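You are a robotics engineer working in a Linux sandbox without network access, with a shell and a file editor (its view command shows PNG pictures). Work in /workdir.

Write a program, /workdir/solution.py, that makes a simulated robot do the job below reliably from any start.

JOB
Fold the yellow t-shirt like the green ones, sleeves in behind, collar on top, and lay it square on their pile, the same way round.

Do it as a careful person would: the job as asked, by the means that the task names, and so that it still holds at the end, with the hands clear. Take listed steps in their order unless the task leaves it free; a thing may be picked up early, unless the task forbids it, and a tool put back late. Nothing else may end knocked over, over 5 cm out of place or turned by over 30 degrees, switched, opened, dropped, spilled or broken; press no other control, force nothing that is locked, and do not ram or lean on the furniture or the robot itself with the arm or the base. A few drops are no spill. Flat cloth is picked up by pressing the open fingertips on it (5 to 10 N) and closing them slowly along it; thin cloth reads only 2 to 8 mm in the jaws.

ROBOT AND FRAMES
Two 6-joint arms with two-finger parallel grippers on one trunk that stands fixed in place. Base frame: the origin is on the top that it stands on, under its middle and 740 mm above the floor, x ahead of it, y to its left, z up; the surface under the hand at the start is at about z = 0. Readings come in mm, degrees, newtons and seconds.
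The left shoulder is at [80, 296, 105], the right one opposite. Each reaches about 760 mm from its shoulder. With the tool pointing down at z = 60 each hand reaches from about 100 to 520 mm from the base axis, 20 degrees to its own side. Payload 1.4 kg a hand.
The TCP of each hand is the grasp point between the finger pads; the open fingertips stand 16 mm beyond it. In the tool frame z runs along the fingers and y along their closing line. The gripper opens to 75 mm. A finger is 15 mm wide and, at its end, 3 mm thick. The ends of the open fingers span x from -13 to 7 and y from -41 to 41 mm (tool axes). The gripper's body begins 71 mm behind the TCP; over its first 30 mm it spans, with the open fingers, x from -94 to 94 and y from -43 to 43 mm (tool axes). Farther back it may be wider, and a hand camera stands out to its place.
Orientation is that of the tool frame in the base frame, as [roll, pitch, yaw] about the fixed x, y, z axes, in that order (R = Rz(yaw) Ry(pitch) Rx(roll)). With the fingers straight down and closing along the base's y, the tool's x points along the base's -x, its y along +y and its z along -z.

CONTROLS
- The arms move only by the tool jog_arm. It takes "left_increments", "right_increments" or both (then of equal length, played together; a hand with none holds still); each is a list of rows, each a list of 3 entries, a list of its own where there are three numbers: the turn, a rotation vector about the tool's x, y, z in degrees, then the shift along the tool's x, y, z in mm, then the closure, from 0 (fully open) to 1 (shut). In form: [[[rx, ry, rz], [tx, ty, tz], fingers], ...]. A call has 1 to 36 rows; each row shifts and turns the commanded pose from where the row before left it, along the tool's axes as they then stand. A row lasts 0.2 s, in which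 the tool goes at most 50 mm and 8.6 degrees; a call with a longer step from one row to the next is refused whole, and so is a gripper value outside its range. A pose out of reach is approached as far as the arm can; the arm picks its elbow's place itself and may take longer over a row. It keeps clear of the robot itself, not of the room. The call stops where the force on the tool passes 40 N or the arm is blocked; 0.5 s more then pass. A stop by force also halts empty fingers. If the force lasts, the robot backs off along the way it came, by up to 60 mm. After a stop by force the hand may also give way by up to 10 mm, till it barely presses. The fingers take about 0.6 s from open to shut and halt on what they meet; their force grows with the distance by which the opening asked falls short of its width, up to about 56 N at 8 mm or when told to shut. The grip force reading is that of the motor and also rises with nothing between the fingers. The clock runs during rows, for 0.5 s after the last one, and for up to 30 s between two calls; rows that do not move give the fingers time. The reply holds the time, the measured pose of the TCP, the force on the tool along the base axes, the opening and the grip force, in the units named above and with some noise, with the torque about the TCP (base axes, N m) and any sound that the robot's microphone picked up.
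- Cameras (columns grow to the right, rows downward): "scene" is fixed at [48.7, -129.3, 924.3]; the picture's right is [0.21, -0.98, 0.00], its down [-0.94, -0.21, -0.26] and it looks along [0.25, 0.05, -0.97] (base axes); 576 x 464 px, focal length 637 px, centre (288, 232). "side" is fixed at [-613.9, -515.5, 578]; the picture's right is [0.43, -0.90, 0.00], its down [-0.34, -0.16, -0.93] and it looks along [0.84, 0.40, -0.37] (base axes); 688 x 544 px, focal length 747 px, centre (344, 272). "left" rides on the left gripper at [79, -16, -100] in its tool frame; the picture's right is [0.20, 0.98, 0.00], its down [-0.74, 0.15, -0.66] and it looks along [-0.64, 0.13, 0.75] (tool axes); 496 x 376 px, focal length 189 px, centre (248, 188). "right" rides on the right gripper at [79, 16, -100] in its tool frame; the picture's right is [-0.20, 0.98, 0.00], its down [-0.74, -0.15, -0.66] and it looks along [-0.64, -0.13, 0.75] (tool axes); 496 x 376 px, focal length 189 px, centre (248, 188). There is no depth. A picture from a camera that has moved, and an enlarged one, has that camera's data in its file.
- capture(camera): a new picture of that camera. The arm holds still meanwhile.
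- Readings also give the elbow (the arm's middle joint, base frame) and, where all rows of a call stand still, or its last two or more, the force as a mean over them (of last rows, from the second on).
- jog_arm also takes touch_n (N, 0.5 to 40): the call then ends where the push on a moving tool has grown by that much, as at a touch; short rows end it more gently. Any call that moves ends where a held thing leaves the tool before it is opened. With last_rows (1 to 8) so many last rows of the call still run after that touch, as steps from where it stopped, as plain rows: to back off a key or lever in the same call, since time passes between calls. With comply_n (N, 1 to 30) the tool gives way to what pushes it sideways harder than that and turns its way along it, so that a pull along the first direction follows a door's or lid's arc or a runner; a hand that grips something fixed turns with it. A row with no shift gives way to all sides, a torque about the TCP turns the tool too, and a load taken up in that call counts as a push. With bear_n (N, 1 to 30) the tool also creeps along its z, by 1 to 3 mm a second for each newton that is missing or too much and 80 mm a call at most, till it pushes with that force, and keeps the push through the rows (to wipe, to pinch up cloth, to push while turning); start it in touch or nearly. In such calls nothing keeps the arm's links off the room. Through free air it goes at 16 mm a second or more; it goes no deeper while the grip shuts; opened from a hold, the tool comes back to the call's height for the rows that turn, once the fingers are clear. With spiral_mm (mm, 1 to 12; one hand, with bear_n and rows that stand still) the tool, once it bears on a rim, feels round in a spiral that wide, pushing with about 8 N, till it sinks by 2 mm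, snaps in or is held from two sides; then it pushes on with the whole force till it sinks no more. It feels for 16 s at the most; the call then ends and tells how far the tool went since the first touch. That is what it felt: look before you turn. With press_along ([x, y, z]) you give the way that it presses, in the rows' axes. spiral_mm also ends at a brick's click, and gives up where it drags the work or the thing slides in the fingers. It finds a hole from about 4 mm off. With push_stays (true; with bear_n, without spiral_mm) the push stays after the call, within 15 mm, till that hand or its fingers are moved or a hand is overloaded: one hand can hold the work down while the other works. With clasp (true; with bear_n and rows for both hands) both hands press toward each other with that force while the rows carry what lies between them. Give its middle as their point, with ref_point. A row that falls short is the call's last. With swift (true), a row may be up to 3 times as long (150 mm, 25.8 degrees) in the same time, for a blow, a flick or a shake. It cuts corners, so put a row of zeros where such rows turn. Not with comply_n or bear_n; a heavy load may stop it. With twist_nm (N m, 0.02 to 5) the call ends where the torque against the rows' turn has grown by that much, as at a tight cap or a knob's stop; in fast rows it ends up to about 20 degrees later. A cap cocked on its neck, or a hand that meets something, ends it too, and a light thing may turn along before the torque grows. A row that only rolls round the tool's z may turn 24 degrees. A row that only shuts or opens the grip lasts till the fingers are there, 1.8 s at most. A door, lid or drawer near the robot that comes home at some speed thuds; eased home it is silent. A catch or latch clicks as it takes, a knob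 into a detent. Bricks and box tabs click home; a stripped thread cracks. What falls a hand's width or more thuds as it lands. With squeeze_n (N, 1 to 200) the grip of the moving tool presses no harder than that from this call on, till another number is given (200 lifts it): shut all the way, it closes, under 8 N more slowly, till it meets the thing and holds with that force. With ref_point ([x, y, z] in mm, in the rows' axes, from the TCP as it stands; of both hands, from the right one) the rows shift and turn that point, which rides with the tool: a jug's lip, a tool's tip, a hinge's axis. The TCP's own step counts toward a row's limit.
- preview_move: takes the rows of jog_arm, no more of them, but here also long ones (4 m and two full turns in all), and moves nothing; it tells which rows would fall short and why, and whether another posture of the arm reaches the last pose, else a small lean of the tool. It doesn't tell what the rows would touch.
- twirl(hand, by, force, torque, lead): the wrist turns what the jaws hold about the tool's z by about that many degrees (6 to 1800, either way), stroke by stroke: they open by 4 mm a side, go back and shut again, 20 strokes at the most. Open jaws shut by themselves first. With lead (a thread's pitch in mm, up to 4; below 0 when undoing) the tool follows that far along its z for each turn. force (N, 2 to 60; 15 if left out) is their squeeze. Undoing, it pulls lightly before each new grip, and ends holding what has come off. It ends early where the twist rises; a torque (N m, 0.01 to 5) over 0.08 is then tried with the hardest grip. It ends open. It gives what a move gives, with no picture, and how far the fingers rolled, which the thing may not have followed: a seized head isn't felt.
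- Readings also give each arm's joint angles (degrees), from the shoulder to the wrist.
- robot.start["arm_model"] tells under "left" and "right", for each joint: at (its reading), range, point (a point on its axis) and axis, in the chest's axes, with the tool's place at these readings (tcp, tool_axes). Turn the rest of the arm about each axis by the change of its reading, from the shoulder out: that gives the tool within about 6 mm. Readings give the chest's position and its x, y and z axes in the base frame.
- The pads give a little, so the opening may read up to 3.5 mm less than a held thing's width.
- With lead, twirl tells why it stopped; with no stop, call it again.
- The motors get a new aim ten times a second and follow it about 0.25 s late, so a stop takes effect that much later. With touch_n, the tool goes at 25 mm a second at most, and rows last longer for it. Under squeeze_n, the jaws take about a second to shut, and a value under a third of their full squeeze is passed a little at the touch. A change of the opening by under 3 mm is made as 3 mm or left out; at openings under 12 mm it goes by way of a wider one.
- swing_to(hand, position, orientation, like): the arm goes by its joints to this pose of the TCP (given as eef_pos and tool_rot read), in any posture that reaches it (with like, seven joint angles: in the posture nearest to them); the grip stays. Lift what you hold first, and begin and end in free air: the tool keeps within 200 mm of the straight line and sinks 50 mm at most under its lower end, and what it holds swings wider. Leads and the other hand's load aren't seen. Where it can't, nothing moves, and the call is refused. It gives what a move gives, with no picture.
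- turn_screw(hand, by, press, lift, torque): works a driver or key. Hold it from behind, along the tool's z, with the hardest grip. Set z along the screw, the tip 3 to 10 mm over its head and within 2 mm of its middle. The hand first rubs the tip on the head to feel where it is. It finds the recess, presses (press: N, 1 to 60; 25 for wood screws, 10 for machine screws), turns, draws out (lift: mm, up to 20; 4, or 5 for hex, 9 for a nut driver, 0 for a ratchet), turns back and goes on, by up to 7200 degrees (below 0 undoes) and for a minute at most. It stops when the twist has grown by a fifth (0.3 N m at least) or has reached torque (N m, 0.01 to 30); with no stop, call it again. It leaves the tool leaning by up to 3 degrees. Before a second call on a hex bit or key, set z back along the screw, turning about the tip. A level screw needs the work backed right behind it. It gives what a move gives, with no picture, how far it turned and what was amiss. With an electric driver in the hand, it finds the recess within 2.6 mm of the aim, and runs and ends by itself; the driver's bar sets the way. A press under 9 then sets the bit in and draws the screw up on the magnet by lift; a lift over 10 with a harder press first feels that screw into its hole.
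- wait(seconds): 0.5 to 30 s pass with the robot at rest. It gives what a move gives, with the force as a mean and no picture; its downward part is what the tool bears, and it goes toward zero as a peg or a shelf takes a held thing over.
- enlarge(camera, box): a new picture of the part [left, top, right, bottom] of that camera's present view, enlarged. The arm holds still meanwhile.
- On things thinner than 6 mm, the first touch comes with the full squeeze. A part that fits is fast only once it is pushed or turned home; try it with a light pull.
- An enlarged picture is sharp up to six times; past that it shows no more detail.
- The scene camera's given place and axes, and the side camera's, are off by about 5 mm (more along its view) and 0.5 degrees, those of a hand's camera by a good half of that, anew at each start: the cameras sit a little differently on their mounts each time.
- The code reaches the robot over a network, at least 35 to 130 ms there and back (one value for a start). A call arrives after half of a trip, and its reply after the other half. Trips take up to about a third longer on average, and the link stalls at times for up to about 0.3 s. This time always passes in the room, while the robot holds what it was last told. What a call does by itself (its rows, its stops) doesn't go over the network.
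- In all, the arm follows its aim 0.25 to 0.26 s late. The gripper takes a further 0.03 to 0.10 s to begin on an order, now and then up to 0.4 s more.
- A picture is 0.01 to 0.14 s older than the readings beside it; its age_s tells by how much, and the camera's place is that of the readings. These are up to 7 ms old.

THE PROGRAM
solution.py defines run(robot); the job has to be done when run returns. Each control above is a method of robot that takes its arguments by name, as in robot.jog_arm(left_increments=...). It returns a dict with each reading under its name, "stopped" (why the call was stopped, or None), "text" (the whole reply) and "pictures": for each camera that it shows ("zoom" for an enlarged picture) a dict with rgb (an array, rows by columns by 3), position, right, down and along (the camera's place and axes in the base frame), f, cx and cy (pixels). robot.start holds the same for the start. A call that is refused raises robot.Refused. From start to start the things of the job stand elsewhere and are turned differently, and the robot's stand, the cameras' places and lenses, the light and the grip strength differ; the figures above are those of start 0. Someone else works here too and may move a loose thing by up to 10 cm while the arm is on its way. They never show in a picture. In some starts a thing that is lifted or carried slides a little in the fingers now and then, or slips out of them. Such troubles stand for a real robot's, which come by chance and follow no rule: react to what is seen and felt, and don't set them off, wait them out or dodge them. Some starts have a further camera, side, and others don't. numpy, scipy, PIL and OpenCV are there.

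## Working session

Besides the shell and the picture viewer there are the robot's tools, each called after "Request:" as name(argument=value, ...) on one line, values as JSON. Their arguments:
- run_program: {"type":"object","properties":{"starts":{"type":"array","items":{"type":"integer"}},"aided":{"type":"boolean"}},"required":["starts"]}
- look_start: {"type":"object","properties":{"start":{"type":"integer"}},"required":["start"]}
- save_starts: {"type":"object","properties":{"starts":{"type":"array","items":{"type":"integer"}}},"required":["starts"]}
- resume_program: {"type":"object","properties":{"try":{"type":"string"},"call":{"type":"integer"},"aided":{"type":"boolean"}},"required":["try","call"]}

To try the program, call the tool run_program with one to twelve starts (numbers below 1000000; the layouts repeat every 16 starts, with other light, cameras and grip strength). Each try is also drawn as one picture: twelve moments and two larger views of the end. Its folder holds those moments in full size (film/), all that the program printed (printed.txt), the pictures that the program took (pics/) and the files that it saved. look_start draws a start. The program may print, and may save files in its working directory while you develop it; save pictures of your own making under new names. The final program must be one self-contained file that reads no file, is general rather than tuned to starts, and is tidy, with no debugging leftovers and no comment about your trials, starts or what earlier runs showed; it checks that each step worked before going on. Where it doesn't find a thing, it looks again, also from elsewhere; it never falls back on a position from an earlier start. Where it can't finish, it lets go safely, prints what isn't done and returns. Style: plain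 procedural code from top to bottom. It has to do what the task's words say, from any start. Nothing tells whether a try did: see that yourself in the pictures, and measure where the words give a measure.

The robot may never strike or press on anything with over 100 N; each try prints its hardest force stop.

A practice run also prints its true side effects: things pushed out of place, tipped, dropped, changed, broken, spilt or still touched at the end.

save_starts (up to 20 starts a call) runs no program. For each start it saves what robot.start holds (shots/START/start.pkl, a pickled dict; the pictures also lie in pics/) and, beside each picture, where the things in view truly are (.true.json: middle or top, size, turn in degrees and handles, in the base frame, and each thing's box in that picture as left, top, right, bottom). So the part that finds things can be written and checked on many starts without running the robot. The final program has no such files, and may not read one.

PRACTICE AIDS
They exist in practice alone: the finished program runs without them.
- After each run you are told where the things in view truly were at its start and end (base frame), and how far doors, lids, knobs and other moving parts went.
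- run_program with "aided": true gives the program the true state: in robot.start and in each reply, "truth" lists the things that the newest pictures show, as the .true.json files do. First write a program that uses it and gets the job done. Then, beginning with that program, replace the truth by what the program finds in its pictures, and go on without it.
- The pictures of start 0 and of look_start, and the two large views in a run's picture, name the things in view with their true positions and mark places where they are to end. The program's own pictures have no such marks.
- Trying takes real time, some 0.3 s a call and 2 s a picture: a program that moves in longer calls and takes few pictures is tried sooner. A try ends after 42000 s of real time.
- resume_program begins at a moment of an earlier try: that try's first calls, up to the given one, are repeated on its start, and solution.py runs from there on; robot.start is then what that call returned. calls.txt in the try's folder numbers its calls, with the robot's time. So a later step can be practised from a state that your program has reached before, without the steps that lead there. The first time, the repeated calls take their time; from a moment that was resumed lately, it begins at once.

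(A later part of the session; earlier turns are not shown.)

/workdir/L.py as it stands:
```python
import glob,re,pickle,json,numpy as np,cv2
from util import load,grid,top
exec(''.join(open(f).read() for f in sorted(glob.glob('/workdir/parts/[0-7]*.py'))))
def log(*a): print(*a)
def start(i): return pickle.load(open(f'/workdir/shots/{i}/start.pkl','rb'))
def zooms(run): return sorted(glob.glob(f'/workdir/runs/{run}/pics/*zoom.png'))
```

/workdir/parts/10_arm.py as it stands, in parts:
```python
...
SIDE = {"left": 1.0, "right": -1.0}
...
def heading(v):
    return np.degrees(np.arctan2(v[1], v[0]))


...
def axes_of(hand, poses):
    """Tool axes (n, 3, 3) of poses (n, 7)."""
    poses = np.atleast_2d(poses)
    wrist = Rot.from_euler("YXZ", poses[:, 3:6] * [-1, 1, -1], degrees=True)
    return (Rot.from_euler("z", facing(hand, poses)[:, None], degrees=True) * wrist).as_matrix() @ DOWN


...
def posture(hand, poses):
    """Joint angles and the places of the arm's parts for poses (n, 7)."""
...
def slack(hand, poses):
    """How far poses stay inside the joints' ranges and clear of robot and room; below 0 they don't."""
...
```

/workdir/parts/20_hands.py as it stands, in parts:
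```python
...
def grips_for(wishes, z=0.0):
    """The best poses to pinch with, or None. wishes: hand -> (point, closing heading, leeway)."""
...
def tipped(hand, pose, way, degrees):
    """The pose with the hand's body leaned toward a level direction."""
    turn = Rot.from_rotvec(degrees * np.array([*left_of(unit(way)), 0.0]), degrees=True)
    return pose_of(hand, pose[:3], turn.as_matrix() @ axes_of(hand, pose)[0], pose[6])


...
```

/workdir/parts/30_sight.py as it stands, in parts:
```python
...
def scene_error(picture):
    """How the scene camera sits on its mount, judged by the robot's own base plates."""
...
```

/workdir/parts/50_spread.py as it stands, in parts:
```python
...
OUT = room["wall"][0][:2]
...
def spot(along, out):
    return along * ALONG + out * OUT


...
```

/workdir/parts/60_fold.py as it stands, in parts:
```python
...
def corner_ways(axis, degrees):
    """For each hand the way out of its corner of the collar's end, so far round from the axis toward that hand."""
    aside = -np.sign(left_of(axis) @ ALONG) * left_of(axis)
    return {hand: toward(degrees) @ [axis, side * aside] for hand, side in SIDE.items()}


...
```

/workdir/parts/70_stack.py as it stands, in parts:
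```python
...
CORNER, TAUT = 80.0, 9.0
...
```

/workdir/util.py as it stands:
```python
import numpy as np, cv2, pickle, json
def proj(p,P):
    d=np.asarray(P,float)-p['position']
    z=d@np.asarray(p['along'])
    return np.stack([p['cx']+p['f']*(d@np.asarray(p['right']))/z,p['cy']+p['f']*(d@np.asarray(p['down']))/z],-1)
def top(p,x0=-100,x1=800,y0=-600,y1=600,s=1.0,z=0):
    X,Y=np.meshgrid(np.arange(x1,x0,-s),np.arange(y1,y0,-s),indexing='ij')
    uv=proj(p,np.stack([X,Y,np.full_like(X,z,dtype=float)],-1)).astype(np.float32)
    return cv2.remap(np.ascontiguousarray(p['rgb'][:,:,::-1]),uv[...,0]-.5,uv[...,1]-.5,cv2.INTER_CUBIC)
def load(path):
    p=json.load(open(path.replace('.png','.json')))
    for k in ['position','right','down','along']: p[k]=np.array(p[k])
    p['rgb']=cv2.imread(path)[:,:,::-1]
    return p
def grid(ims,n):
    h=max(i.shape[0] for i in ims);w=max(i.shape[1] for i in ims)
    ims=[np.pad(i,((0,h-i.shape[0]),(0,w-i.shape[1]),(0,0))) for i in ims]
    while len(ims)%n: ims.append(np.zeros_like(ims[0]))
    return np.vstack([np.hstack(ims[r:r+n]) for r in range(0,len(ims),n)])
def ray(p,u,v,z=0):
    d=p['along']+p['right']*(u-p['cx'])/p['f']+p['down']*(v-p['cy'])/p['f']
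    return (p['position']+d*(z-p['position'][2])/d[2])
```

View /workdir/v/a.png

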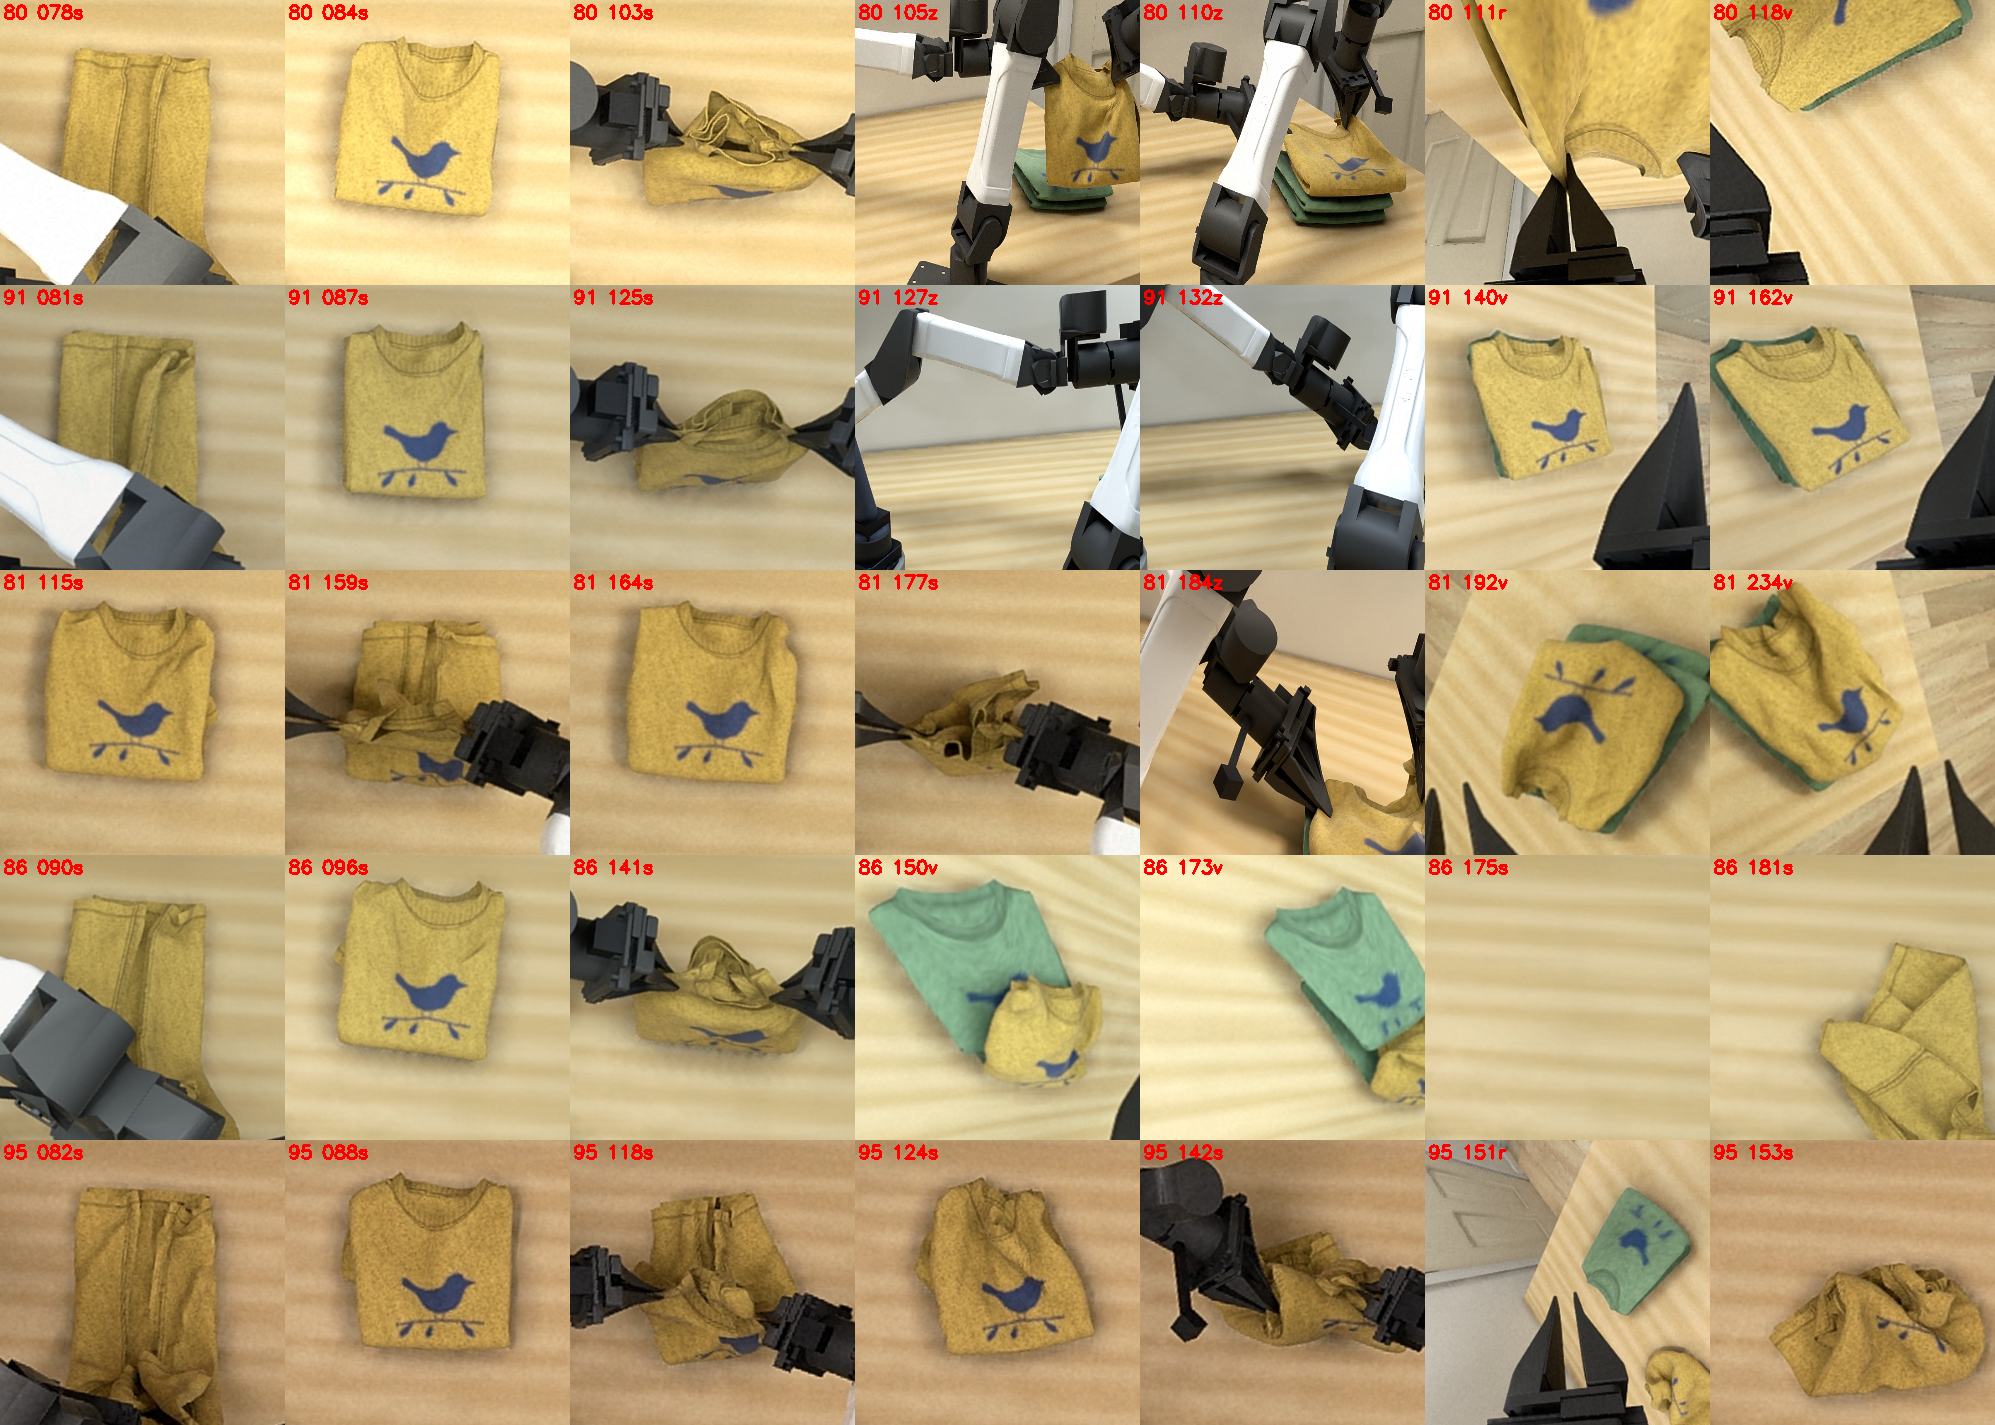

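```bash
cd /workdir && for k in 80 91 86 81 95; do echo == $k; awk '/^HALF/{p=1} p{print} /FAULT/{if(p)exit}' runs/036_start$k/log.txt | grep -v "^    [-0-9]\|corner\|felt\|hover" | cut -c1-210; done
```

```text
== 80
HALF 110.1 334 -4 [-297.    1.] [array([395., -93.]), array([408.,  83.])] [array([390., -67.]), array([401.,  60.])] [(np.float64(10.16962087209981), np.float64(82.84829007265287)), (np.float64(21.776723656022
  half 114.0 l [342,136,43,18,-6,-11] e[0,1,7] gap 2.0 r [420,29,45,6,26,108] e[-5,-10,9] gap 1.6
   truth [[[372,97,14],[404,69,13],[310,-72,19],[274,96,16]],[404,85,8],0.26,42,[[289,-101,21],[442,27,2],[333,153,38],[179,39,7]]]
BOX 118.8 [315.  31.] 39 [210. 185.] 1.0 7
   truth [[[372,97,14],[404,69,13],[310,-72,19],[274,96,16]],[404,85,8],0.26,42,[[289,-101,21],[442,27,2],[333,153,38],[179,39,7]]]
PILE 123.2 [ 458.5 -384.4   26.9    1.1   -0.8   16.3] 1.9 True
   truth [[[372,97,14],[404,69,13],[310,-72,19],[274,96,16]],[404,85,8],0.26,42,[[289,-101,21],[442,27,2],[333,153,38],[179,39,7]]]
PILE 126.8 [ 457.  -399.3   27.3   -1.5   -0.5   16.4] 1.8 True
  holds left [75. 79.] 72 89
  holds right [ 77. -80.] 74 90
  edge left 10.5 [326. 137.  10.]
  pinch 135.3 l [342,107,8,18,-8,-65] e[4,2,16] gap 6.2
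  edge right 12.5 [422.  16.  12.]
  pinch 143.6 r [409,36,10,17,19,1] e[14,-2,22] gap 6.6
   truth [[[287,23,172],[295,-16,161],[338,-76,42],[234,49,98]],[273,-26,182],0.11,200,[[198,7,16],[337,-103,35],[362,-65,34],[224,67,163]]]
  raised 147.4 l [244,39,169,72,4,-4] e[3,-4,-6] gap 4.7 r [313,-43,172,32,52,-52] e[0,6,-3] gap 5.1
  left behind -21.905379847132753
  hung 151.0 l [342,-397,248,93,9,-1] e[8,3,8] gap 4.7 r [383,-500,236,38,51,-54] e[-2,5,-3] gap 5.1
   truth [[[363,-441,251],[383,-466,221],[350,-550,106],[340,-395,164]],[378,-454,248],0.11,273,[[334,-565,103],[380,-557,100],[403,-419,227],[325,-371,241]]]
   truth [[[363,-442,252],[383,-466,221],[351,-550,106],[340,-395,164]],[377,-454,248],0.1,274,[[335,-565,103],[380,-557,100],[403,-418,227],[325,-371,241]]]
  laid 154.9 l [495,-321,83,80,-7,-76] e[2,-2,13] gap 4.3 r [543,-422,83,16,18,-50] e[-5,4,13] gap 5.1
   truth [[[532,-351,57],[537,-395,64],[436,-523,62],[430,-344,54]],[543,-374,62],0.25,110,[[410,-541,61],[569,-404,76],[487,-291,82],[328,-384,62]]]
   truth [[[532,-350,57],[538,-395,65],[436,-523,62],[430,-344,55]],[544,-374,63],0.25,110,[[410,-541,61],[569,-405,76],[487,-292,83],[328,-384,62]]]
   truth [[[522,-321,57],[534,-363,55],[455,-509,53],[418,-328,52]],[536,-335,53],0.27,82,[[429,-526,57],[584,-400,43],[467,-262,63],[323,-383,60]]]
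   green [446.0, -380.0, 31.0] 38.0 0
   green [455.0, -386.0, 10.0] 29.0 0
BOX 163.3 [ 467. -389.] 38 [216. 195.] 0.99 6
FINAL [14.  4.] 11 [216. 195.]
BOX 163.3 [ 467. -389.] 38 [216. 195.] 0.99 6
FINAL [14.  4.] 11 [216. 195.]
FAULT 163.3 the t-shirt lies askew on the pile
== 91
HALF 111.4 342 -9 [-298.   -3.] [array([389., -84.]), array([410.,  72.])] [array([387., -58.]), array([400.,  47.])] [(np.float64(10.105086512989047), np.float64(84.51449751100124)), (np.float64(22.85496970220
  half 115.9 l [348,137,44,24,-7,-13] e[0,-1,8] gap 1.4 r [425,50,47,11,29,107] e[2,-6,11] gap 1.4
   truth [[[374,109,10],[398,64,13],[352,-5,16],[255,63,14]],[392,92,10],0.24,42,[[191,11,25],[305,-106,8],[441,52,21],[326,155,6]]]
BOX 121.1 [319.  28.] 45 [208. 168.] 1.0 11
   truth [[[374,109,10],[398,64,13],[352,-5,16],[255,63,14]],[392,92,10],0.24,42,[[191,11,25],[305,-106,8],[441,52,21],[326,155,6]]]
PILE 125.5 [ 488.1 -437.5   60.3    1.4   -2.9   16.4] 2.5 True
   truth [[[374,109,10],[398,64,13],[352,-5,16],[255,63,14]],[392,92,10],0.24,42,[[191,11,25],[305,-106,8],[441,52,21],[326,155,6]]]
PILE 130.3 [ 470.9 -441.5   60.5    0.9    0.4   17.8] 1.7 True
   truth [[[374,109,10],[398,64,13],[352,-5,16],[255,63,14]],[392,92,10],0.24,42,[[191,11,25],[305,-106,8],[441,52,21],[326,155,6]]]
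PILE 133.1 [ 471.8 -434.7   60.5    1.8    0.3   18.2] 1.7 True
STEP [-11.  99.]
  slid 97 of 100 front 10 lead -25 [ 477. -479.   10.]
   truth [[[374,109,10],[398,64,13],[352,-5,16],[255,63,14]],[392,92,10],0.24,42,[[191,11,25],[305,-106,8],[441,52,21],[326,155,6]]]
   green [477.0, -345.0, 31.0] 50.0 0
   green [476.0, -345.0, 10.0] 52.0 0
PILE 147.6 [ 498.4 -336.6   52.9    1.7   -2.7    8. ] 1.5 True
   truth [[[374,109,10],[398,64,13],[352,-5,16],[255,63,14]],[392,92,10],0.24,42,[[191,11,25],[305,-106,8],[441,52,21],[326,155,6]]]
PILE 150.1 [ 477.6 -341.6   53.5    1.1    0.2   13.4] 1.7 True
  holds left [85. 80.] 76 82
  holds right [ 78. -77.] 75 82
  edge left 13.5 [324. 133.   6.]
  pinch 158.6 l [339,107,2,19,-7,-71] e[3,-2,14] gap 4.3
  edge right 12.5 [426.  26.  12.]
  pinch 166.7 r [411,46,11,19,20,-5] e[17,2,25] gap 4.6
   truth [[[289,21,176],[318,-16,151],[316,-48,93],[242,38,79]],[296,4,167],0.09,201,[[199,4,25],[328,-96,17],[349,-73,22],[234,53,73]]]
  raised 170.0 l [247,28,172,73,7,-6] e[0,-5,-3] gap 4.1 r [325,-46,168,28,52,-56] e[-1,5,-7] gap 4.3
  left behind -40.861899589354366
  hung 173.7 l [372,-390,237,95,9,-4] e[2,7,-4] gap 3.8 r [455,-468,239,39,51,-57] e[-4,0,-2] gap 4.3
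   truth [[[408,-410,249],[449,-441,227],[437,-477,162],[373,-395,131]],[416,-420,245],0.09,262,[[446,-541,83],[477,-452,240],[350,-368,231],[337,-419,70]]]
   truth [[[409,-410,249],[449,-441,227],[436,-478,162],[372,-396,132]],[416,-420,246],0.09,263,[[442,-543,84],[477,-452,240],[350,-368,231],[333,-420,72]]]
  laid 177.8 l [477,-249,55,59,9,-83] e[0,-4,-15] gap 3.8 r [560,-323,59,13,17,-65] e[-6,1,-11] gap 4.3
   truth [[[522,-266,50],[543,-309,50],[509,-379,57],[407,-333,50]],[531,-275,57],0.24,80,[[350,-382,63],[479,-485,61],[572,-299,68],[466,-225,65]]]
   truth [[[522,-266,50],[543,-309,50],[509,-379,57],[407,-333,50]],[530,-275,57],0.24,80,[[350,-382,63],[479,-485,61],[573,-299,68],[465,-226,64]]]
   truth [[[520,-262,50],[541,-305,53],[508,-376,57],[406,-331,50]],[527,-269,59],0.25,80,[[349,-384,61],[480,-484,55],[586,-319,53],[456,-221,61]]]
   green [477.0, -342.0, 31.0] 51.0 0
BOX 187.6 [ 474. -347.] 57 [210. 175.] 0.9 7
FINAL [-7. -1.] 4 [210. 175.]
BOX 187.6 [ 474. -347.] 57 [210. 175.] 0.9 7
FINAL [-7. -1.] 4 [210. 175.]
STEP [-41. -73.]
  slid 76 of 84 front 8 lead -20 [ 506. -294.   15.]
STEP [ 36. -20.]
  slid 38 of 41 front 0 lead 20 [ 384. -376.    7.]
   truth [[[507,-344,51],[531,-385,53],[506,-459,57],[401,-425,50]],[516,-350,59],0.25,82,[[348,-481,62],[487,-570,54],[578,-394,53],[439,-310,58]]]
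   green [471.0, -428.0, 31.0] 56.0 0
BACK 211.8 [ 1. 11.]
BOX 211.8 [ 470. -429.] 61 [211. 174.] 0.91 9
FINAL [-7.  0.] 1 [211. 174.]
FAULT 211.8 None
== 86
HALF 123.2 341 -2 [-300.    7.] [array([383., -97.]), array([411.,  78.])] [array([383., -76.]), array([390.,  46.])] [(np.float64(15.7296642616471), np.float64(77.97245311405513)), (np.float64(21.2171756579144
  half 127.3 l [345,143,41,23,-7,-10] e[-3,2,5] gap 3.2 r [422,47,46,9,25,107] e[-4,-2,10] gap 2.4
   truth [[[379,89,19],[408,68,15],[358,-14,13],[282,118,5]],[410,86,3],0.26,44,[[300,-97,14],[451,40,31],[345,159,31],[191,40,10]]]
BOX 132.1 [325.  39.] 40 [209. 183.] 0.99 11
   truth [[[379,89,19],[408,68,15],[358,-14,13],[282,118,5]],[410,86,3],0.26,44,[[300,-97,14],[451,40,31],[345,159,31],[191,40,10]]]
PILE 136.3 [ 513.9 -398.3   81.6   -1.8    3.8    6.2] 1.8 True
   truth [[[379,89,19],[408,68,15],[358,-14,13],[282,118,5]],[410,86,3],0.26,44,[[300,-97,14],[451,40,31],[345,159,31],[191,40,10]]]
   truth [[[379,89,19],[408,68,15],[358,-14,13],[282,118,5]],[410,86,3],0.26,44,[[300,-97,14],[451,40,31],[345,159,31],[191,40,10]]]
PILE 140.7 [ 548.4 -381.7   80.2   -0.5   -1.5  -14.5] 2.5 True
STEP [-53. 108.]
  slid 110 of 120 front 16 lead -36 [ 570. -412.   24.]
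   truth [[[379,89,19],[408,68,15],[358,-14,13],[282,118,5]],[410,86,3],0.26,44,[[300,-97,14],[451,40,31],[345,159,31],[191,40,10]]]
   green [491.0, -276.0, 31.0] 79.0 0
   green [496.0, -292.0, 10.0] 79.0 0
PILE 156.6 [ 494.5 -280.4   81.6   -0.9    1.1   -2.7] 1.5 True
   truth [[[379,89,19],[408,68,15],[358,-14,13],[282,118,5]],[410,86,3],0.26,44,[[300,-97,14],[451,40,31],[345,159,31],[191,40,10]]]
PILE 159.4 [ 501.9 -287.3   81.8   -1.9   -0.    -6.2] 1.5 True
  holds left [63. 79.] 60 90
  holds right [ 72. -78.] 69 94
  edge left 0.5 [325. 138.  11.]
  edge left 21.5 [333. 124.  11.]
  edge left 17.5 [328. 127.  11.]
  pinch 171.8 l [341,101,8,18,-8,-65] e[1,0,17] gap 7.1
  edge right 5.5 [427.  19.  13.]
  edge right 13.5 [418.  22.  14.]
  pinch 182.2 r [405,50,11,20,19,0] e[16,1,22] gap 7.7
   truth [[[294,28,152],[303,12,144],[326,-62,100],[258,62,111]],[286,4,153],0.1,204,[[321,-109,28],[344,-86,45],[257,80,97],[206,37,28]]]
  raised 185.7 l [243,25,172,73,4,-4] e[-2,-7,-3] gap 4.4 r [307,-36,164,27,52,-56] e[0,5,-11] gap 4.2
  left behind -11.456063733344504
REACH left -14.8 [ 441. -391.  224.  108.   -4.   20.    1.]
STOP None ['row 14 (row 14: the arm is stretched; short by 4.0 mm and 1.0 degrees)'] [([440.0, -383.0, 248.0], [-5.0, 7.8, 0.2]), ([537.0, -400.0, 228.0], [-9.9, 9.3, -9.0])]
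REACH left -18.4 [ 440. -383.   70.   86.   -2.   18.    1.]
   truth [[[510,-309,62],[511,-312,56],[491,-399,27],[439,-307,43]],[517,-305,62],0.19,114,[[370,-344,30],[469,-480,3],[575,-345,58],[475,-260,53]]]
   green [477.0, -234.0, 31.0] 73.0 0
   green [483.0, -269.0, 10.0] 76.0 0
BOX 202.0 [ 488. -361.] 58 [140. 178.] 0.84 10
FINAL [-75.   3.] -24 [140. 178.]
BOX 202.0 [ 488. -361.] 58 [140. 178.] 0.84 10
FINAL [-75.   3.] -24 [140. 178.]
STEP [-15. -84.]
  slid 75 of 85 front 6 lead -15 [ 513. -234.   27.]
STEP [ 61. -11.]
  slid 63 of 62 front 0 lead 20 [ 450. -355.    9.]
   truth [[[583,-478,57],[587,-468,39],[539,-531,27],[502,-428,23]],[584,-502,58],0.2,98,[[500,-607,2],[631,-503,24],[566,-409,31],[420,-461,32]]]
   green [567.0, -327.0, 35.0] 76.0 6
   green [541.0, -400.0, 10.0] 69.0 0
BACK 226.9 [ 3. 10.]
FAULT 226.9 the t-shirt is not the same way round as the others
== 81
HALF 142.2 330 -2 [-291.    5.] [array([384., -87.]), array([405.,  73.])] [array([381., -62.]), array([393.,  48.])] [(np.float64(15.168841729535309), np.float64(82.93692814000732)), (np.float64(20.47726348665
  half 146.3 l [339,128,43,24,-7,-15] e[0,1,7] gap 2.3 r [413,42,41,6,30,106] e[-8,-6,5] gap 2.0
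   truth [[[360,101,7],[396,60,17],[368,-56,13],[292,98,13]],[401,81,9],0.27,44,[[302,-113,18],[437,10,22],[337,144,38],[186,26,18]]]
BOX 152.1 [316.  25.] 42 [208. 194.] 0.99 9
   truth [[[360,101,7],[396,60,17],[368,-56,13],[292,98,13]],[401,81,9],0.27,44,[[302,-113,18],[437,10,22],[337,144,38],[186,26,18]]]
PILE 156.6 [ 433.2 -490.1   67.3   -0.2   -6.3    7.4] 1.5 False
   truth [[[360,101,7],[396,60,17],[368,-56,13],[292,98,13]],[401,81,9],0.27,44,[[302,-113,18],[437,10,22],[337,144,38],[186,26,18]]]
PILE 161.5 [ 396.8 -504.7   68.    -2.7    0.7   15. ] 1.8 True
   truth [[[360,101,7],[396,60,17],[368,-56,13],[292,98,13]],[401,81,9],0.27,44,[[302,-113,18],[437,10,22],[337,144,38],[186,26,18]]]
PILE 164.5 [ 407.6 -489.3   67.4   -0.2   -1.1   16.9] 2.2 True
STEP [-32. 136.]
  slid 123 of 140 front 10 lead -25 [ 418. -506.   19.]
   truth [[[360,101,7],[396,60,17],[368,-56,13],[292,98,13]],[401,81,9],0.27,44,[[302,-113,18],[437,10,22],[337,144,38],[186,26,18]]]
   green [390.0, -370.0, 31.0] 63.0 0
   green [388.0, -377.0, 10.0] 61.0 0
PILE 182.2 [ 410.1 -403.8   65.6   -5.9   -4.3    3.6] 2.6 True
   truth [[[360,101,7],[396,60,17],[368,-56,13],[292,98,13]],[401,81,9],0.27,44,[[302,-113,18],[437,10,22],[337,144,38],[186,26,18]]]
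   truth [[[360,101,7],[396,60,17],[368,-56,13],[292,98,13]],[401,81,9],0.27,44,[[302,-113,18],[437,10,22],[337,144,38],[186,26,18]]]
PILE 186.8 [ 396.4 -374.8   64.7   -0.9   -1.7   12.7] 3.3 True
  holds left [69. 84.] 66 95
  holds right [ 78. -75.] 75 95
  edge left 10.5 [313. 129.  10.]
  pinch 195.3 l [330,100,7,19,-7,-70] e[3,0,15] gap 4.6
  edge right 42.5 [423.  15.  14.]
  edge right 11.5 [434.   2.  15.]
  pinch 205.1 r [424,25,11,20,20,-2] e[15,4,22] gap 5.0
   truth [[[370,88,8],[398,50,23],[364,-89,57],[304,48,83]],[313,-10,162],0.25,191,[[191,-1,22],[308,-129,23],[435,6,1],[329,124,2]]]
  raised 208.6 l [234,25,169,73,8,-5] e[-1,-4,-6] gap 4.3 r [324,-60,171,32,52,-51] e[0,4,-4] gap 4.6
  left behind 30.341268372867784
   truth [[[369,88,8],[399,57,14],[373,-66,13],[329,80,9]],[406,69,9],0.27,46,[[309,-125,12],[449,14,24],[342,141,36],[195,15,21]]]
BOX 217.6 [325.  13.] 41 [211. 193.] 0.99 8
  holds left [ 68. 100.] 55 95
  holds right [ 80. -59.] 67 83
STOP stopped in row 3 (left hand): the force on the tool passed its limit at 40 N (the readings are from after the stop); the commanded pose is now the measured one [] [([314.0, 113.0, 10.0], [0.1, 0.3, 1.3])]
  edge left 4.5 [314. 114.  11.]
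  pinch 225.0 l [323,94,8,20,-6,-70] e[5,-4,16] gap 4.0
  edge right None [419.  10.  22.]
  pinch 232.9 r [394,31,10,13,19,-2] e[8,4,22] gap 8.2
   truth [[[360,-7,98],[284,-28,168],[361,-83,110],[281,32,86]],[262,-38,182],0.13,215,[[213,-15,16],[350,-133,53],[368,8,44],[228,44,112]]]
  raised 236.4 l [231,16,167,72,8,-6] e[-1,-3,-8] gap 3.6 r [311,-49,175,33,52,-53] e[3,7,0] gap 7.3
  left behind -26.16599200293535
REACH left -8.4 [ 287. -451.  228.  108.   -4.   19.    1.]
  hung 240.5 l [286,-446,244,110,-3,18] e[-1,5,16] gap 3.6 r [378,-480,224,39,52,-53] e[-9,9,-4] gap 6.6
   truth [[[457,-477,96],[385,-434,209],[366,-551,163],[342,-456,153]],[360,-440,242],0.13,274,[[336,-585,106],[461,-478,111],[379,-408,44],[281,-424,245]]]
   truth [[[457,-476,95],[384,-434,209],[367,-551,163],[341,-457,154]],[360,-441,243],0.13,274,[[336,-585,106],[462,-476,109],[379,-409,44],[281,-424,245]]]
REACH left -5.4 [ 288. -450.  220.  107.   -2.   12.    1.]
  laid 246.0 l [354,-308,69,57,27,-97] e[-12,-13,-1] gap 3.6 r [458,-337,79,-2,18,-81] e[-11,7,9] gap 6.6
   truth [[[458,-453,10],[433,-312,50],[472,-428,70],[378,-380,44]],[445,-309,45],0.24,121,[[297,-428,50],[443,-500,70],[468,-296,82],[370,-263,59]]]
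   truth [[[458,-453,10],[433,-312,51],[472,-429,70],[378,-380,44]],[445,-309,45],0.24,121,[[297,-428,50],[443,-500,70],[468,-297,82],[370,-263,59]]]
   truth [[[455,-446,11],[426,-300,49],[460,-423,67],[371,-366,44]],[442,-297,43],0.25,106,[[286,-409,48],[427,-491,63],[490,-303,80],[363,-245,51]]]
   green [383.0, -356.0, 31.0] 59.0 0
   green [387.0, -373.0, 10.0] 61.0 0
BOX 254.5 [ 405. -364.] 65 [211. 191.] 0.95 13
FINAL [14. -4.] 0 [211. 191.]
BOX 254.5 [ 405. -364.] 65 [211. 191.] 0.95 13
FINAL [14. -4.] 0 [211. 191.]
STEP [-39. -94.]
  slid 99 of 101 front 0 lead 15 [ 407. -352.   14.]
STEP [ 50. -21.]
  slid 56 of 54 front 0 lead 5 [ 314. -449.    5.]
   truth [[[491,-570,7],[456,-433,49],[503,-552,66],[409,-504,44]],[473,-427,43],0.25,105,[[328,-554,50],[477,-622,61],[523,-430,79],[388,-386,47]]]
   green [419.0, -492.0, 31.0] 65.0 0
   green [417.0, -486.0, 10.0] 64.0 0
BACK 282.3 [ 27. -27.]
STEP [-33.  14.]
  slid 37 of 36 front 15 lead -35 [ 510. -549.   16.]
STEP [ 6. 13.]
  slid 13 of 14 front 0 lead 0 [ 358. -604.    4.]
   truth [[[475,-569,13],[442,-427,47],[477,-549,66],[392,-496,43]],[457,-416,47],0.24,102,[[306,-540,47],[447,-612,62],[511,-429,72],[378,-375,44]]]
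   green [404.0, -485.0, 31.0] 61.0 0
   green [413.0, -485.0, 10.0] 64.0 0
BACK 302.0 [  6. -15.]
BOX 302.0 [ 422. -494.] 63 [217. 183.] 0.96 8
FINAL [14. -4.] -4 [217. 183.]
FAULT 302.0 None
== 95
HALF 120.0 340 -1 [-289.    4.] [array([385., -90.]), array([402.,  81.])] [array([383., -64.]), array([389.,  57.])] [(np.float64(14.470343680942051), np.float64(77.75874405303549)), (np.float64(22.99912862186
  half 124.2 l [355,126,42,24,-6,-13] e[2,-1,6] gap 1.9 r [434,30,43,7,25,105] e[-7,-6,7] gap 3.6
   truth [[[382,95,12],[412,45,14],[396,-15,16],[281,75,6]],[414,78,8],0.27,44,[[207,4,17],[327,-122,12],[464,24,32],[337,143,17]]]
BOX 129.5 [332.  18.] 47 [209. 195.] 0.97 11
   truth [[[382,95,12],[412,45,14],[396,-15,16],[281,75,6]],[414,78,8],0.27,44,[[207,4,17],[327,-122,12],[464,24,32],[337,143,17]]]
PILE 134.1 [ 495.5 -358.3   48.9    3.3   -0.7   -4.1] 2.0 True
   truth [[[382,95,12],[412,45,14],[396,-15,16],[281,75,6]],[414,78,8],0.27,44,[[207,4,17],[327,-122,12],[464,24,32],[337,143,17]]]
PILE 137.4 [ 482.3 -363.5   48.9    2.3    2.     3.6] 2.2 True
  holds left [82. 76.] 77 94
  holds right [ 71. -81.] 68 102
  edge left 13.5 [332. 127.  10.]
  pinch 147.0 l [348,95,4,18,-6,-73] e[-1,2,13] gap 3.6
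  edge right 11.5 [441.   4.  15.]
  pinch 155.8 r [423,25,7,17,20,-9] e[17,-1,18] gap 2.6
STOP None ["row 1 (row 1: the arm can't take that pose from this posture; short by 0.0 mm and 3.0 degr"] [([422.0, 25.0, 9.0], [-0.8, -0.1, 0.8])]
  edge right 11.5 [424.   4.  16.]
  edge right 12.5 [420.   4.  16.]
  edge right 16.5 [415.   9.  16.]
  pinch 167.3 r [399,27,8,17,20,-9] e[17,0,19] gap 3.7
   truth [[[374,87,26],[386,60,22],[327,-26,44],[272,80,38]],[320,-5,148],0.23,203,[[205,-26,20],[353,-115,34],[430,49,4],[329,122,2]]]
  raised 170.6 l [260,16,167,71,12,-8] e[-3,-3,-8] gap 3.4 r [312,-67,160,29,51,-58] e[5,-2,-15] gap 3.7
  left behind 32.88362612666589
   truth [[[373,89,17],[387,64,18],[330,-13,11],[268,83,1]],[391,57,19],0.24,57,[[212,-18,20],[351,-123,12],[435,50,4],[325,123,2]]]
BOX 180.6 [327.  16.] 63 [217. 173.] 0.91 9
  holds left [103.  47.] 71 64
  holds right [  49. -101.] 44 78
STOP stopped in row 3 (left hand): the force on the tool passed its limit at 40 N (the readings are from after the stop); the commanded pose is now the measured one [] [([319.0, 96.0, 14.0], [-0.2, -0.2, 2.1])]
  edge left 11.5 [319.  96.  14.]
  pinch 189.1 l [341,81,9,21,1,88] e[5,-3,14] gap 4.9
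  edge right 29.5 [400.  33.  15.]
  edge right 28.5 [412.  23.  12.]
  edge right None [434.  22.  12.]
  pinch 201.6 r [422,31,11,21,22,-23] e[5,23,25] gap 3.7
   truth [[[310,51,12],[347,22,15],[342,-26,44],[268,-39,145]],[318,-18,137],0.17,192,[[350,-156,69],[396,-104,104],[258,69,5],[232,14,38]]]
  raised 208.8 l [282,-28,167,54,-11,-117] e[0,-1,-8] gap 4.2 r [356,-66,171,30,52,-60] e[-6,16,-4] gap 3.6
  left behind -21.96589026697796
REACH left -38.3 [ 395. -431.  229.   96.   16. -105.    1.]
STOP None ['row 7 (row 7: joint 6 at its end (1 is at the shoulder); short by 3.0 mm and 4.0 degrees)'] [([278.0, -35.0, 189.0], [4.7, -3.6, 3.9]), ([352.0, -75.0, 191.0], [9.6, 1.2, 3.4])]
REACH left -2.8 [ 278.  -35.  182.   31.    7. -118.    1.]
REACH left -2.7 [ 276.  -19.  127.   29.    7. -118.    1.]
   truth [[[261,18,12],[303,-2,10],[343,-27,14],[254,-53,17]],[311,-25,12],0.22,78,[[178,-64,13],[328,-178,19],[403,-85,16],[209,30,4]]]
FAULT 223.1 the t-shirt is not on the pile
```

```bash
cd /workdir && cat x_hang.py | head -60; ls runs | tr '\n' ' '
```

```text
HOLDS = (("left", 1, 46.0, 15.0, 46.0, 62.0), ("right", 0, 30.0, 30.0, 43.0, 44.0))
def snap(robot, tag, mid):
    p = 0.5 * (aim["left"][:3] + aim["right"][:3]); p[2] -= 110
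    u, z = project(room["side"], p); r = 170 * room["side"]["f"] / z
    rep = robot.enlarge(camera="side", box=[int(max(0, u[0] - r)), int(max(0, u[1] - r)), int(min(688, u[0] + r)), int(min(544, u[1] + r))])
    for t in rep.get("truth", []):
        if "yellow" in t["name"]:
            loc = lambda q: [*(frame_of(OUT) @ (np.array(q[:2]) - mid)).round().astype(int).tolist(), round(q[2])]
            log("SNAP", tag, "hem", [loc(q) for q in t["own_corners"][:2]], "slv", [loc(q) for q in t["own_corners"][2:]], "neck", loc(t["neck"]), "cor", [loc(q)[:2] for q in t["corners"]], "span", round(span()), last["left_finger_gap"], last["right_finger_gap"])


def run(robot):
    begin(robot)
    folded = look(robot)
    box = box_of(folded, -OUT)
    axis, across = box["axis"], left_of(box["axis"])
    frame, held = {"hem": box["middle"], "axis": axis}, {}
    for hand, side_way, depth, station, inset, gap in HOLDS:
        way = SIDE[hand] * across if side_way else axis
        offset = SIDE[hand] * (inset - side_edge(folded, frame, -SIDE[hand], 30.0 - 0.5 * box["size"][:1])[0])
        start = hem_edge(folded, frame, offset)
        grips = grips_for({hand: (places_on(frame, start + station, offset), heading(way), 0.0, None)}, 6.0, cameras=axis - across)
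        if hand == "right":
            for deg in range(0, 40, 5):
                g = tipped(hand, grips[hand], across, deg)
                if arms_apart(aim["left"], changed(g, z=20.0))[0] > 24: break
            grips[hand] = g
        hold = take_hold(robot, grips, {hand: way}, {hand: depth}, gap=gap, least=2.2)
        held[hand] = hold[hand][0]
        log("  holds", hand, round(start), round(offset), hold[hand][1], ((measured(hand)[:2] - box["middle"]) @ frame_of(axis).T).round())
        if hand == "left":
            robot.capture(camera="left")
            carry(robot, {hand: [changed(held[hand], z=26.0, tilt=62.0)]}, 200.0)
            robot.capture(camera="left")
    seams = {h: way @ axes_of(h, held[h])[0, :2] for h, way in (("left", axis), ("right", -across))}
    P = {h: held[h][:2] + 60.0 * axis for h in SIDE}
    mid = 0.5 * (P["left"] + P["right"])
    def go(z, slant, tucks, wide=0.0, shift=0.0, rest=3):
        pair = best_pair(*(holds_at(h, seams[h], [*(P[h] - SIDE[h] * 0.5 * wide * across + shift * axis), z], -axis, slant, k) for h, k in zip(SIDE, tucks)))
        return pair
    def do(*pairs, rest=3):
        carry(robot, {h: [p[h] for p in pairs] for h in SIDE}, 200.0, rest=rest)
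    do(go(140.0, -30.0, (0, 0)), go(270.0, 0.0, (0, 0), 6.0)); snap(robot, "0,0", mid)
    do(go(270.0, 0.0, (25, 25), 6.0)); snap(robot, "25,25", mid)
    do(go(270.0, 0.0, (25, 25), -14.0)); snap(robot, "25,25 slack", mid)
    do(go(270.0, 0.0, (10, 10), 14.0)); snap(robot, "10,10 taut", mid)
    do(go(150.0, 20.0, (10, 10), 6.0, 90.0), go(70.0, 45.0, (5, 5), 6.0, 160.0), go(45.0, 70.0, (0, 0), 6.0, 215.0), rest=1); snap(robot, "laid", mid)
    let_go(robot, {"left": -50.0 * across, "right": 15.0 * axis})
    snap(robot, "free", mid)
    look(robot)
002_start5 003_start5 004_start3 004_start5 004_start6 004_start9 005_start5 005_start7 006_start0 006_start1 006_start10 006_start11 006_start2 006_start3 006_start4 006_start5 006_start6 006_start7 006_start8 006_start9 007_start0 007_start1 007_start10 007_start11 007_start2 007_start3 007_start4 007_start5 007_start6 007_start7 007_start8 007_start9 008_start1 008_start10 008_start5 009_start1 009_start10 010_start0 010_start1 010_start10 010_start11 010_start2 010_start3 010_start4 010_start5 010_start6 010_start7 010_start8 010_start9 011_start9 012_start9 013_start9 014_start9 015_start9 016_start0 016_start1 016_start10 016_start11 016_start2 016_start3 016_start4 016_start5 016_start6 016_start7 016_start8 016_start9 017_start0 017_start1 017_start10 017_start11 017_start2 017_start3 017_start4 017_start5 017_start6 017_start7 017_start8 017_start9 018_start16 018_start17 018_start18 018_start19 018_start20 018_start21 018_start22 018_start23 018_start24 018_start25 018_start26 018_start27 019_start32 019_start33 019_start34 019_start35 019_start36 019_start37 019_start38 019_start39 019_start40 019_start41 019_start42 019_start43 020_start32 021_start32 022_start32 023_start32 024_start32 025_start32 026_start32 027_start32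 028_start32 029_start32 030_start48 030_start49 030_start52 030_start55 030_start58 030_start59 031_start65 031_start67 031_start70 031_start71 031_start73 031_start74 031_start75 031_start77 032_start65 032_start67 032_start70 032_start71 032_start73 032_start74 032_start75 032_start77 032_start79 033_start65 033_start67 033_start70 033_start71 033_start73 033_start74 033_start75 033_start77 034_start65 034_start70 034_start71 034_start74 034_start75 034_start77 035_start65 035_start70 035_start71 035_start74 035_start75 035_start77 036_start80 036_start81 036_start83 036_start86 036_start91 036_start95 
```

```bash
cd /workdir && grep -n " 129.[0-9] s\| 128.[0-9] s" runs/036_start95/calls.txt; grep -n " 152.[0-9] s" runs/036_start81/calls.txt; for k in 48 49 55 58 59; do grep -h "  holds\|left behind" runs/030_start$k/log.txt | tr '\n' '|'; echo; done; cat x_res.py; python - <<'E'
from L import *
for k in (95,81,80,91,86,83):
    print(k, scene_error(load(f'runs/036_start{k}/pics/000_scene.png')).round(3).tolist())
ways=corner_ways(OUT,CORNER)
for h,s in SIDE.items():
    c=spot(213-s*93,300); g=grips_for({h:(c-42*ways[h],heading(ways[h]),0.0)},2.0)[h]
    for th in (0,18,35,45,55):
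        q=tipped(h,g,ways[h],th); a,st,p=posture(h,q); R=axes_of(h,q)[0]
        box=np.array([[x,y,z] for x in (-94,94) for y in (-43,43) for z in (-87,-117)])@R.T
        print(h,th,q.round(),slack(h,q).round(),a.round(),{k:round(v[0,2]) for k,v in p.items() if k in('camera','body','motor','cuff','wrist')},box[:,2].min().round())
E
```

```text
72:72 129.5 s jog_arm
73:73 129.6 s capture
94:94 152.1 s jog_arm
95:95 152.1 s capture
  holds left [59. 85.] 56 99|  holds right [ 61. -81.] 58 97|  left behind 34.0|
  holds left [63. 69.] 60 86|  holds right [ 65. -71.] 62 87|  left behind -35.0|
  holds left [82. 68.] 75 84|  holds right [ 49. -76.] 48 86|  left behind 5.0|
  holds left [70. 74.] 67 83|  holds right [ 75. -88.] 72 90|  left behind -37.0|
  holds left [66. 84.] 63 88|  holds right [ 81. -63.] 77 92|  left behind -60.0|


CAP = 9999.0
def begin(robot):
    last.update(robot.wait(seconds=0.5))
    for hand in SIDE:
        anchor(robot, hand)
    room["lenient"] = True
    room["scene error"] = scene_error(robot.capture(camera="scene")["pictures"]["scene"])
    try: room["side"] = robot.capture(camera="side")["pictures"]["side"]
    except Exception: pass
    axes, picture = axes_of("right", aim["right"])[0], robot.capture(camera="right")["pictures"]["right"]
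    room["right lens"] = {**picture, "position": (np.asarray(picture["position"], float) - aim["right"][:3]) @ axes,
                          **{k: np.asarray(picture[k], float) @ axes for k in ("right", "down", "along")}}


def run(robot):
    begin(robot)
    shirt = look(robot)
    pack = fold_up(robot, shirt, body_frame(shirt, -OUT))
    pile = find_pile(robot)
    if FORCE is not None: pile["middle"] = pile["middle"] + FORCE @ frame_of(pile["axis"])
    lay_on_pile(robot, pack, pile)
    if FORCE is not None: pile["middle"] = pile["middle"] - FORCE @ frame_of(pile["axis"])
    log("FAULT", fault_of(square_up(robot, pack, pile), pile))
    peek(robot)
    let_go(robot)
FORCE = None
95 [0.59, 0.141, 0.033, 0.025, -0.136, -0.093]
81 [-0.417, -1.365, -4.699, -0.303, -0.011, 0.077]
80 [-1.328, 2.359, 5.72, 0.352, 0.213, -0.218]
91 [1.687, -0.473, -1.015, -0.08, -0.271, 0.547]
86 [-1.58, 0.223, 2.569, 0.05, 0.256, 0.328]
83 [0.134, 0.314, -0.774, 0.09, -0.041, 0.193]
left 0 [320.  96.   2.  -0.   0. -74.   0.] [30.] [[-31.  20. 106.  54.  90. -67.]] {'wrist': 258, 'cuff': 184, 'body': 108, 'camera': 118, 'motor': 184} 87.0
left 18 [320.  96.   2.  17.  -5. -74.   0.] [27.] [[-27.   7. 126.  31.  98. -64.]] {'wrist': 246, 'cuff': 175, 'body': 103, 'camera': 117, 'motor': 189} 69.0
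left 35 [320.  96.   2.  34.  -9. -77.   0.] [20.] [[-22.  -1. 143.   8. 108. -63.]] {'wrist': 215, 'cuff': 151, 'body': 89, 'camera': 106, 'motor': 176} 47.0
left 45 [320.  96.   2.  44. -11. -78.   0.] [14.] [[-19.  -2. 152.  -9. 114. -63.]] {'wrist': 188, 'cuff': 130, 'body': 77, 'camera': 95, 'motor': 162} 31.0
left 55 [320.  96.   2.  54. -13. -80.   0.] [7.] [[-16.   1. 160. -30. 121. -65.]] {'wrist': 156, 'cuff': 106, 'body': 63, 'camera': 82, 'motor': 143} 15.0
right 0 [394.  24.   2.  15.   3. -11.   0.] [30.] [[ 44.  41.  74.  51.  87. -11.]] {'wrist': 260, 'cuff': 188, 'body': 115, 'camera': 93, 'motor': 201} 60.0
right 18 [394.  24.   2.  12.  20.  -7.   0.] [11.] [[ 37.  46.  65.  59.  69. -14.]] {'wrist': 252, 'cuff': 179, 'body': 109, 'camera': 93, 'motor': 187} 43.0
right 35 [394.  24.   2.  10.  36.  -3.   0.] [-18.] [[ 32.  56.  53.  70.  52. -19.]] {'wrist': 229, 'cuff': 155, 'body': 95, 'camera': 86, 'motor': 155} 24.0
right 45 [394.  24.   2.  10.  46.  -1.   0.] [-39.] [[ 29.  64.  42.  79.  43. -23.]] {'wrist': 207, 'cuff': 134, 'body': 82, 'camera': 78, 'motor': 128} 12.0
right 55 [394.  24.   2.  10.  56.   2.   0.] [-64.] [[ 27.  82.  14. 100.  35. -29.]] {'wrist': 180, 'cuff': 109, 'body': 67, 'camera': 67, 'motor': 96} -1.0
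```

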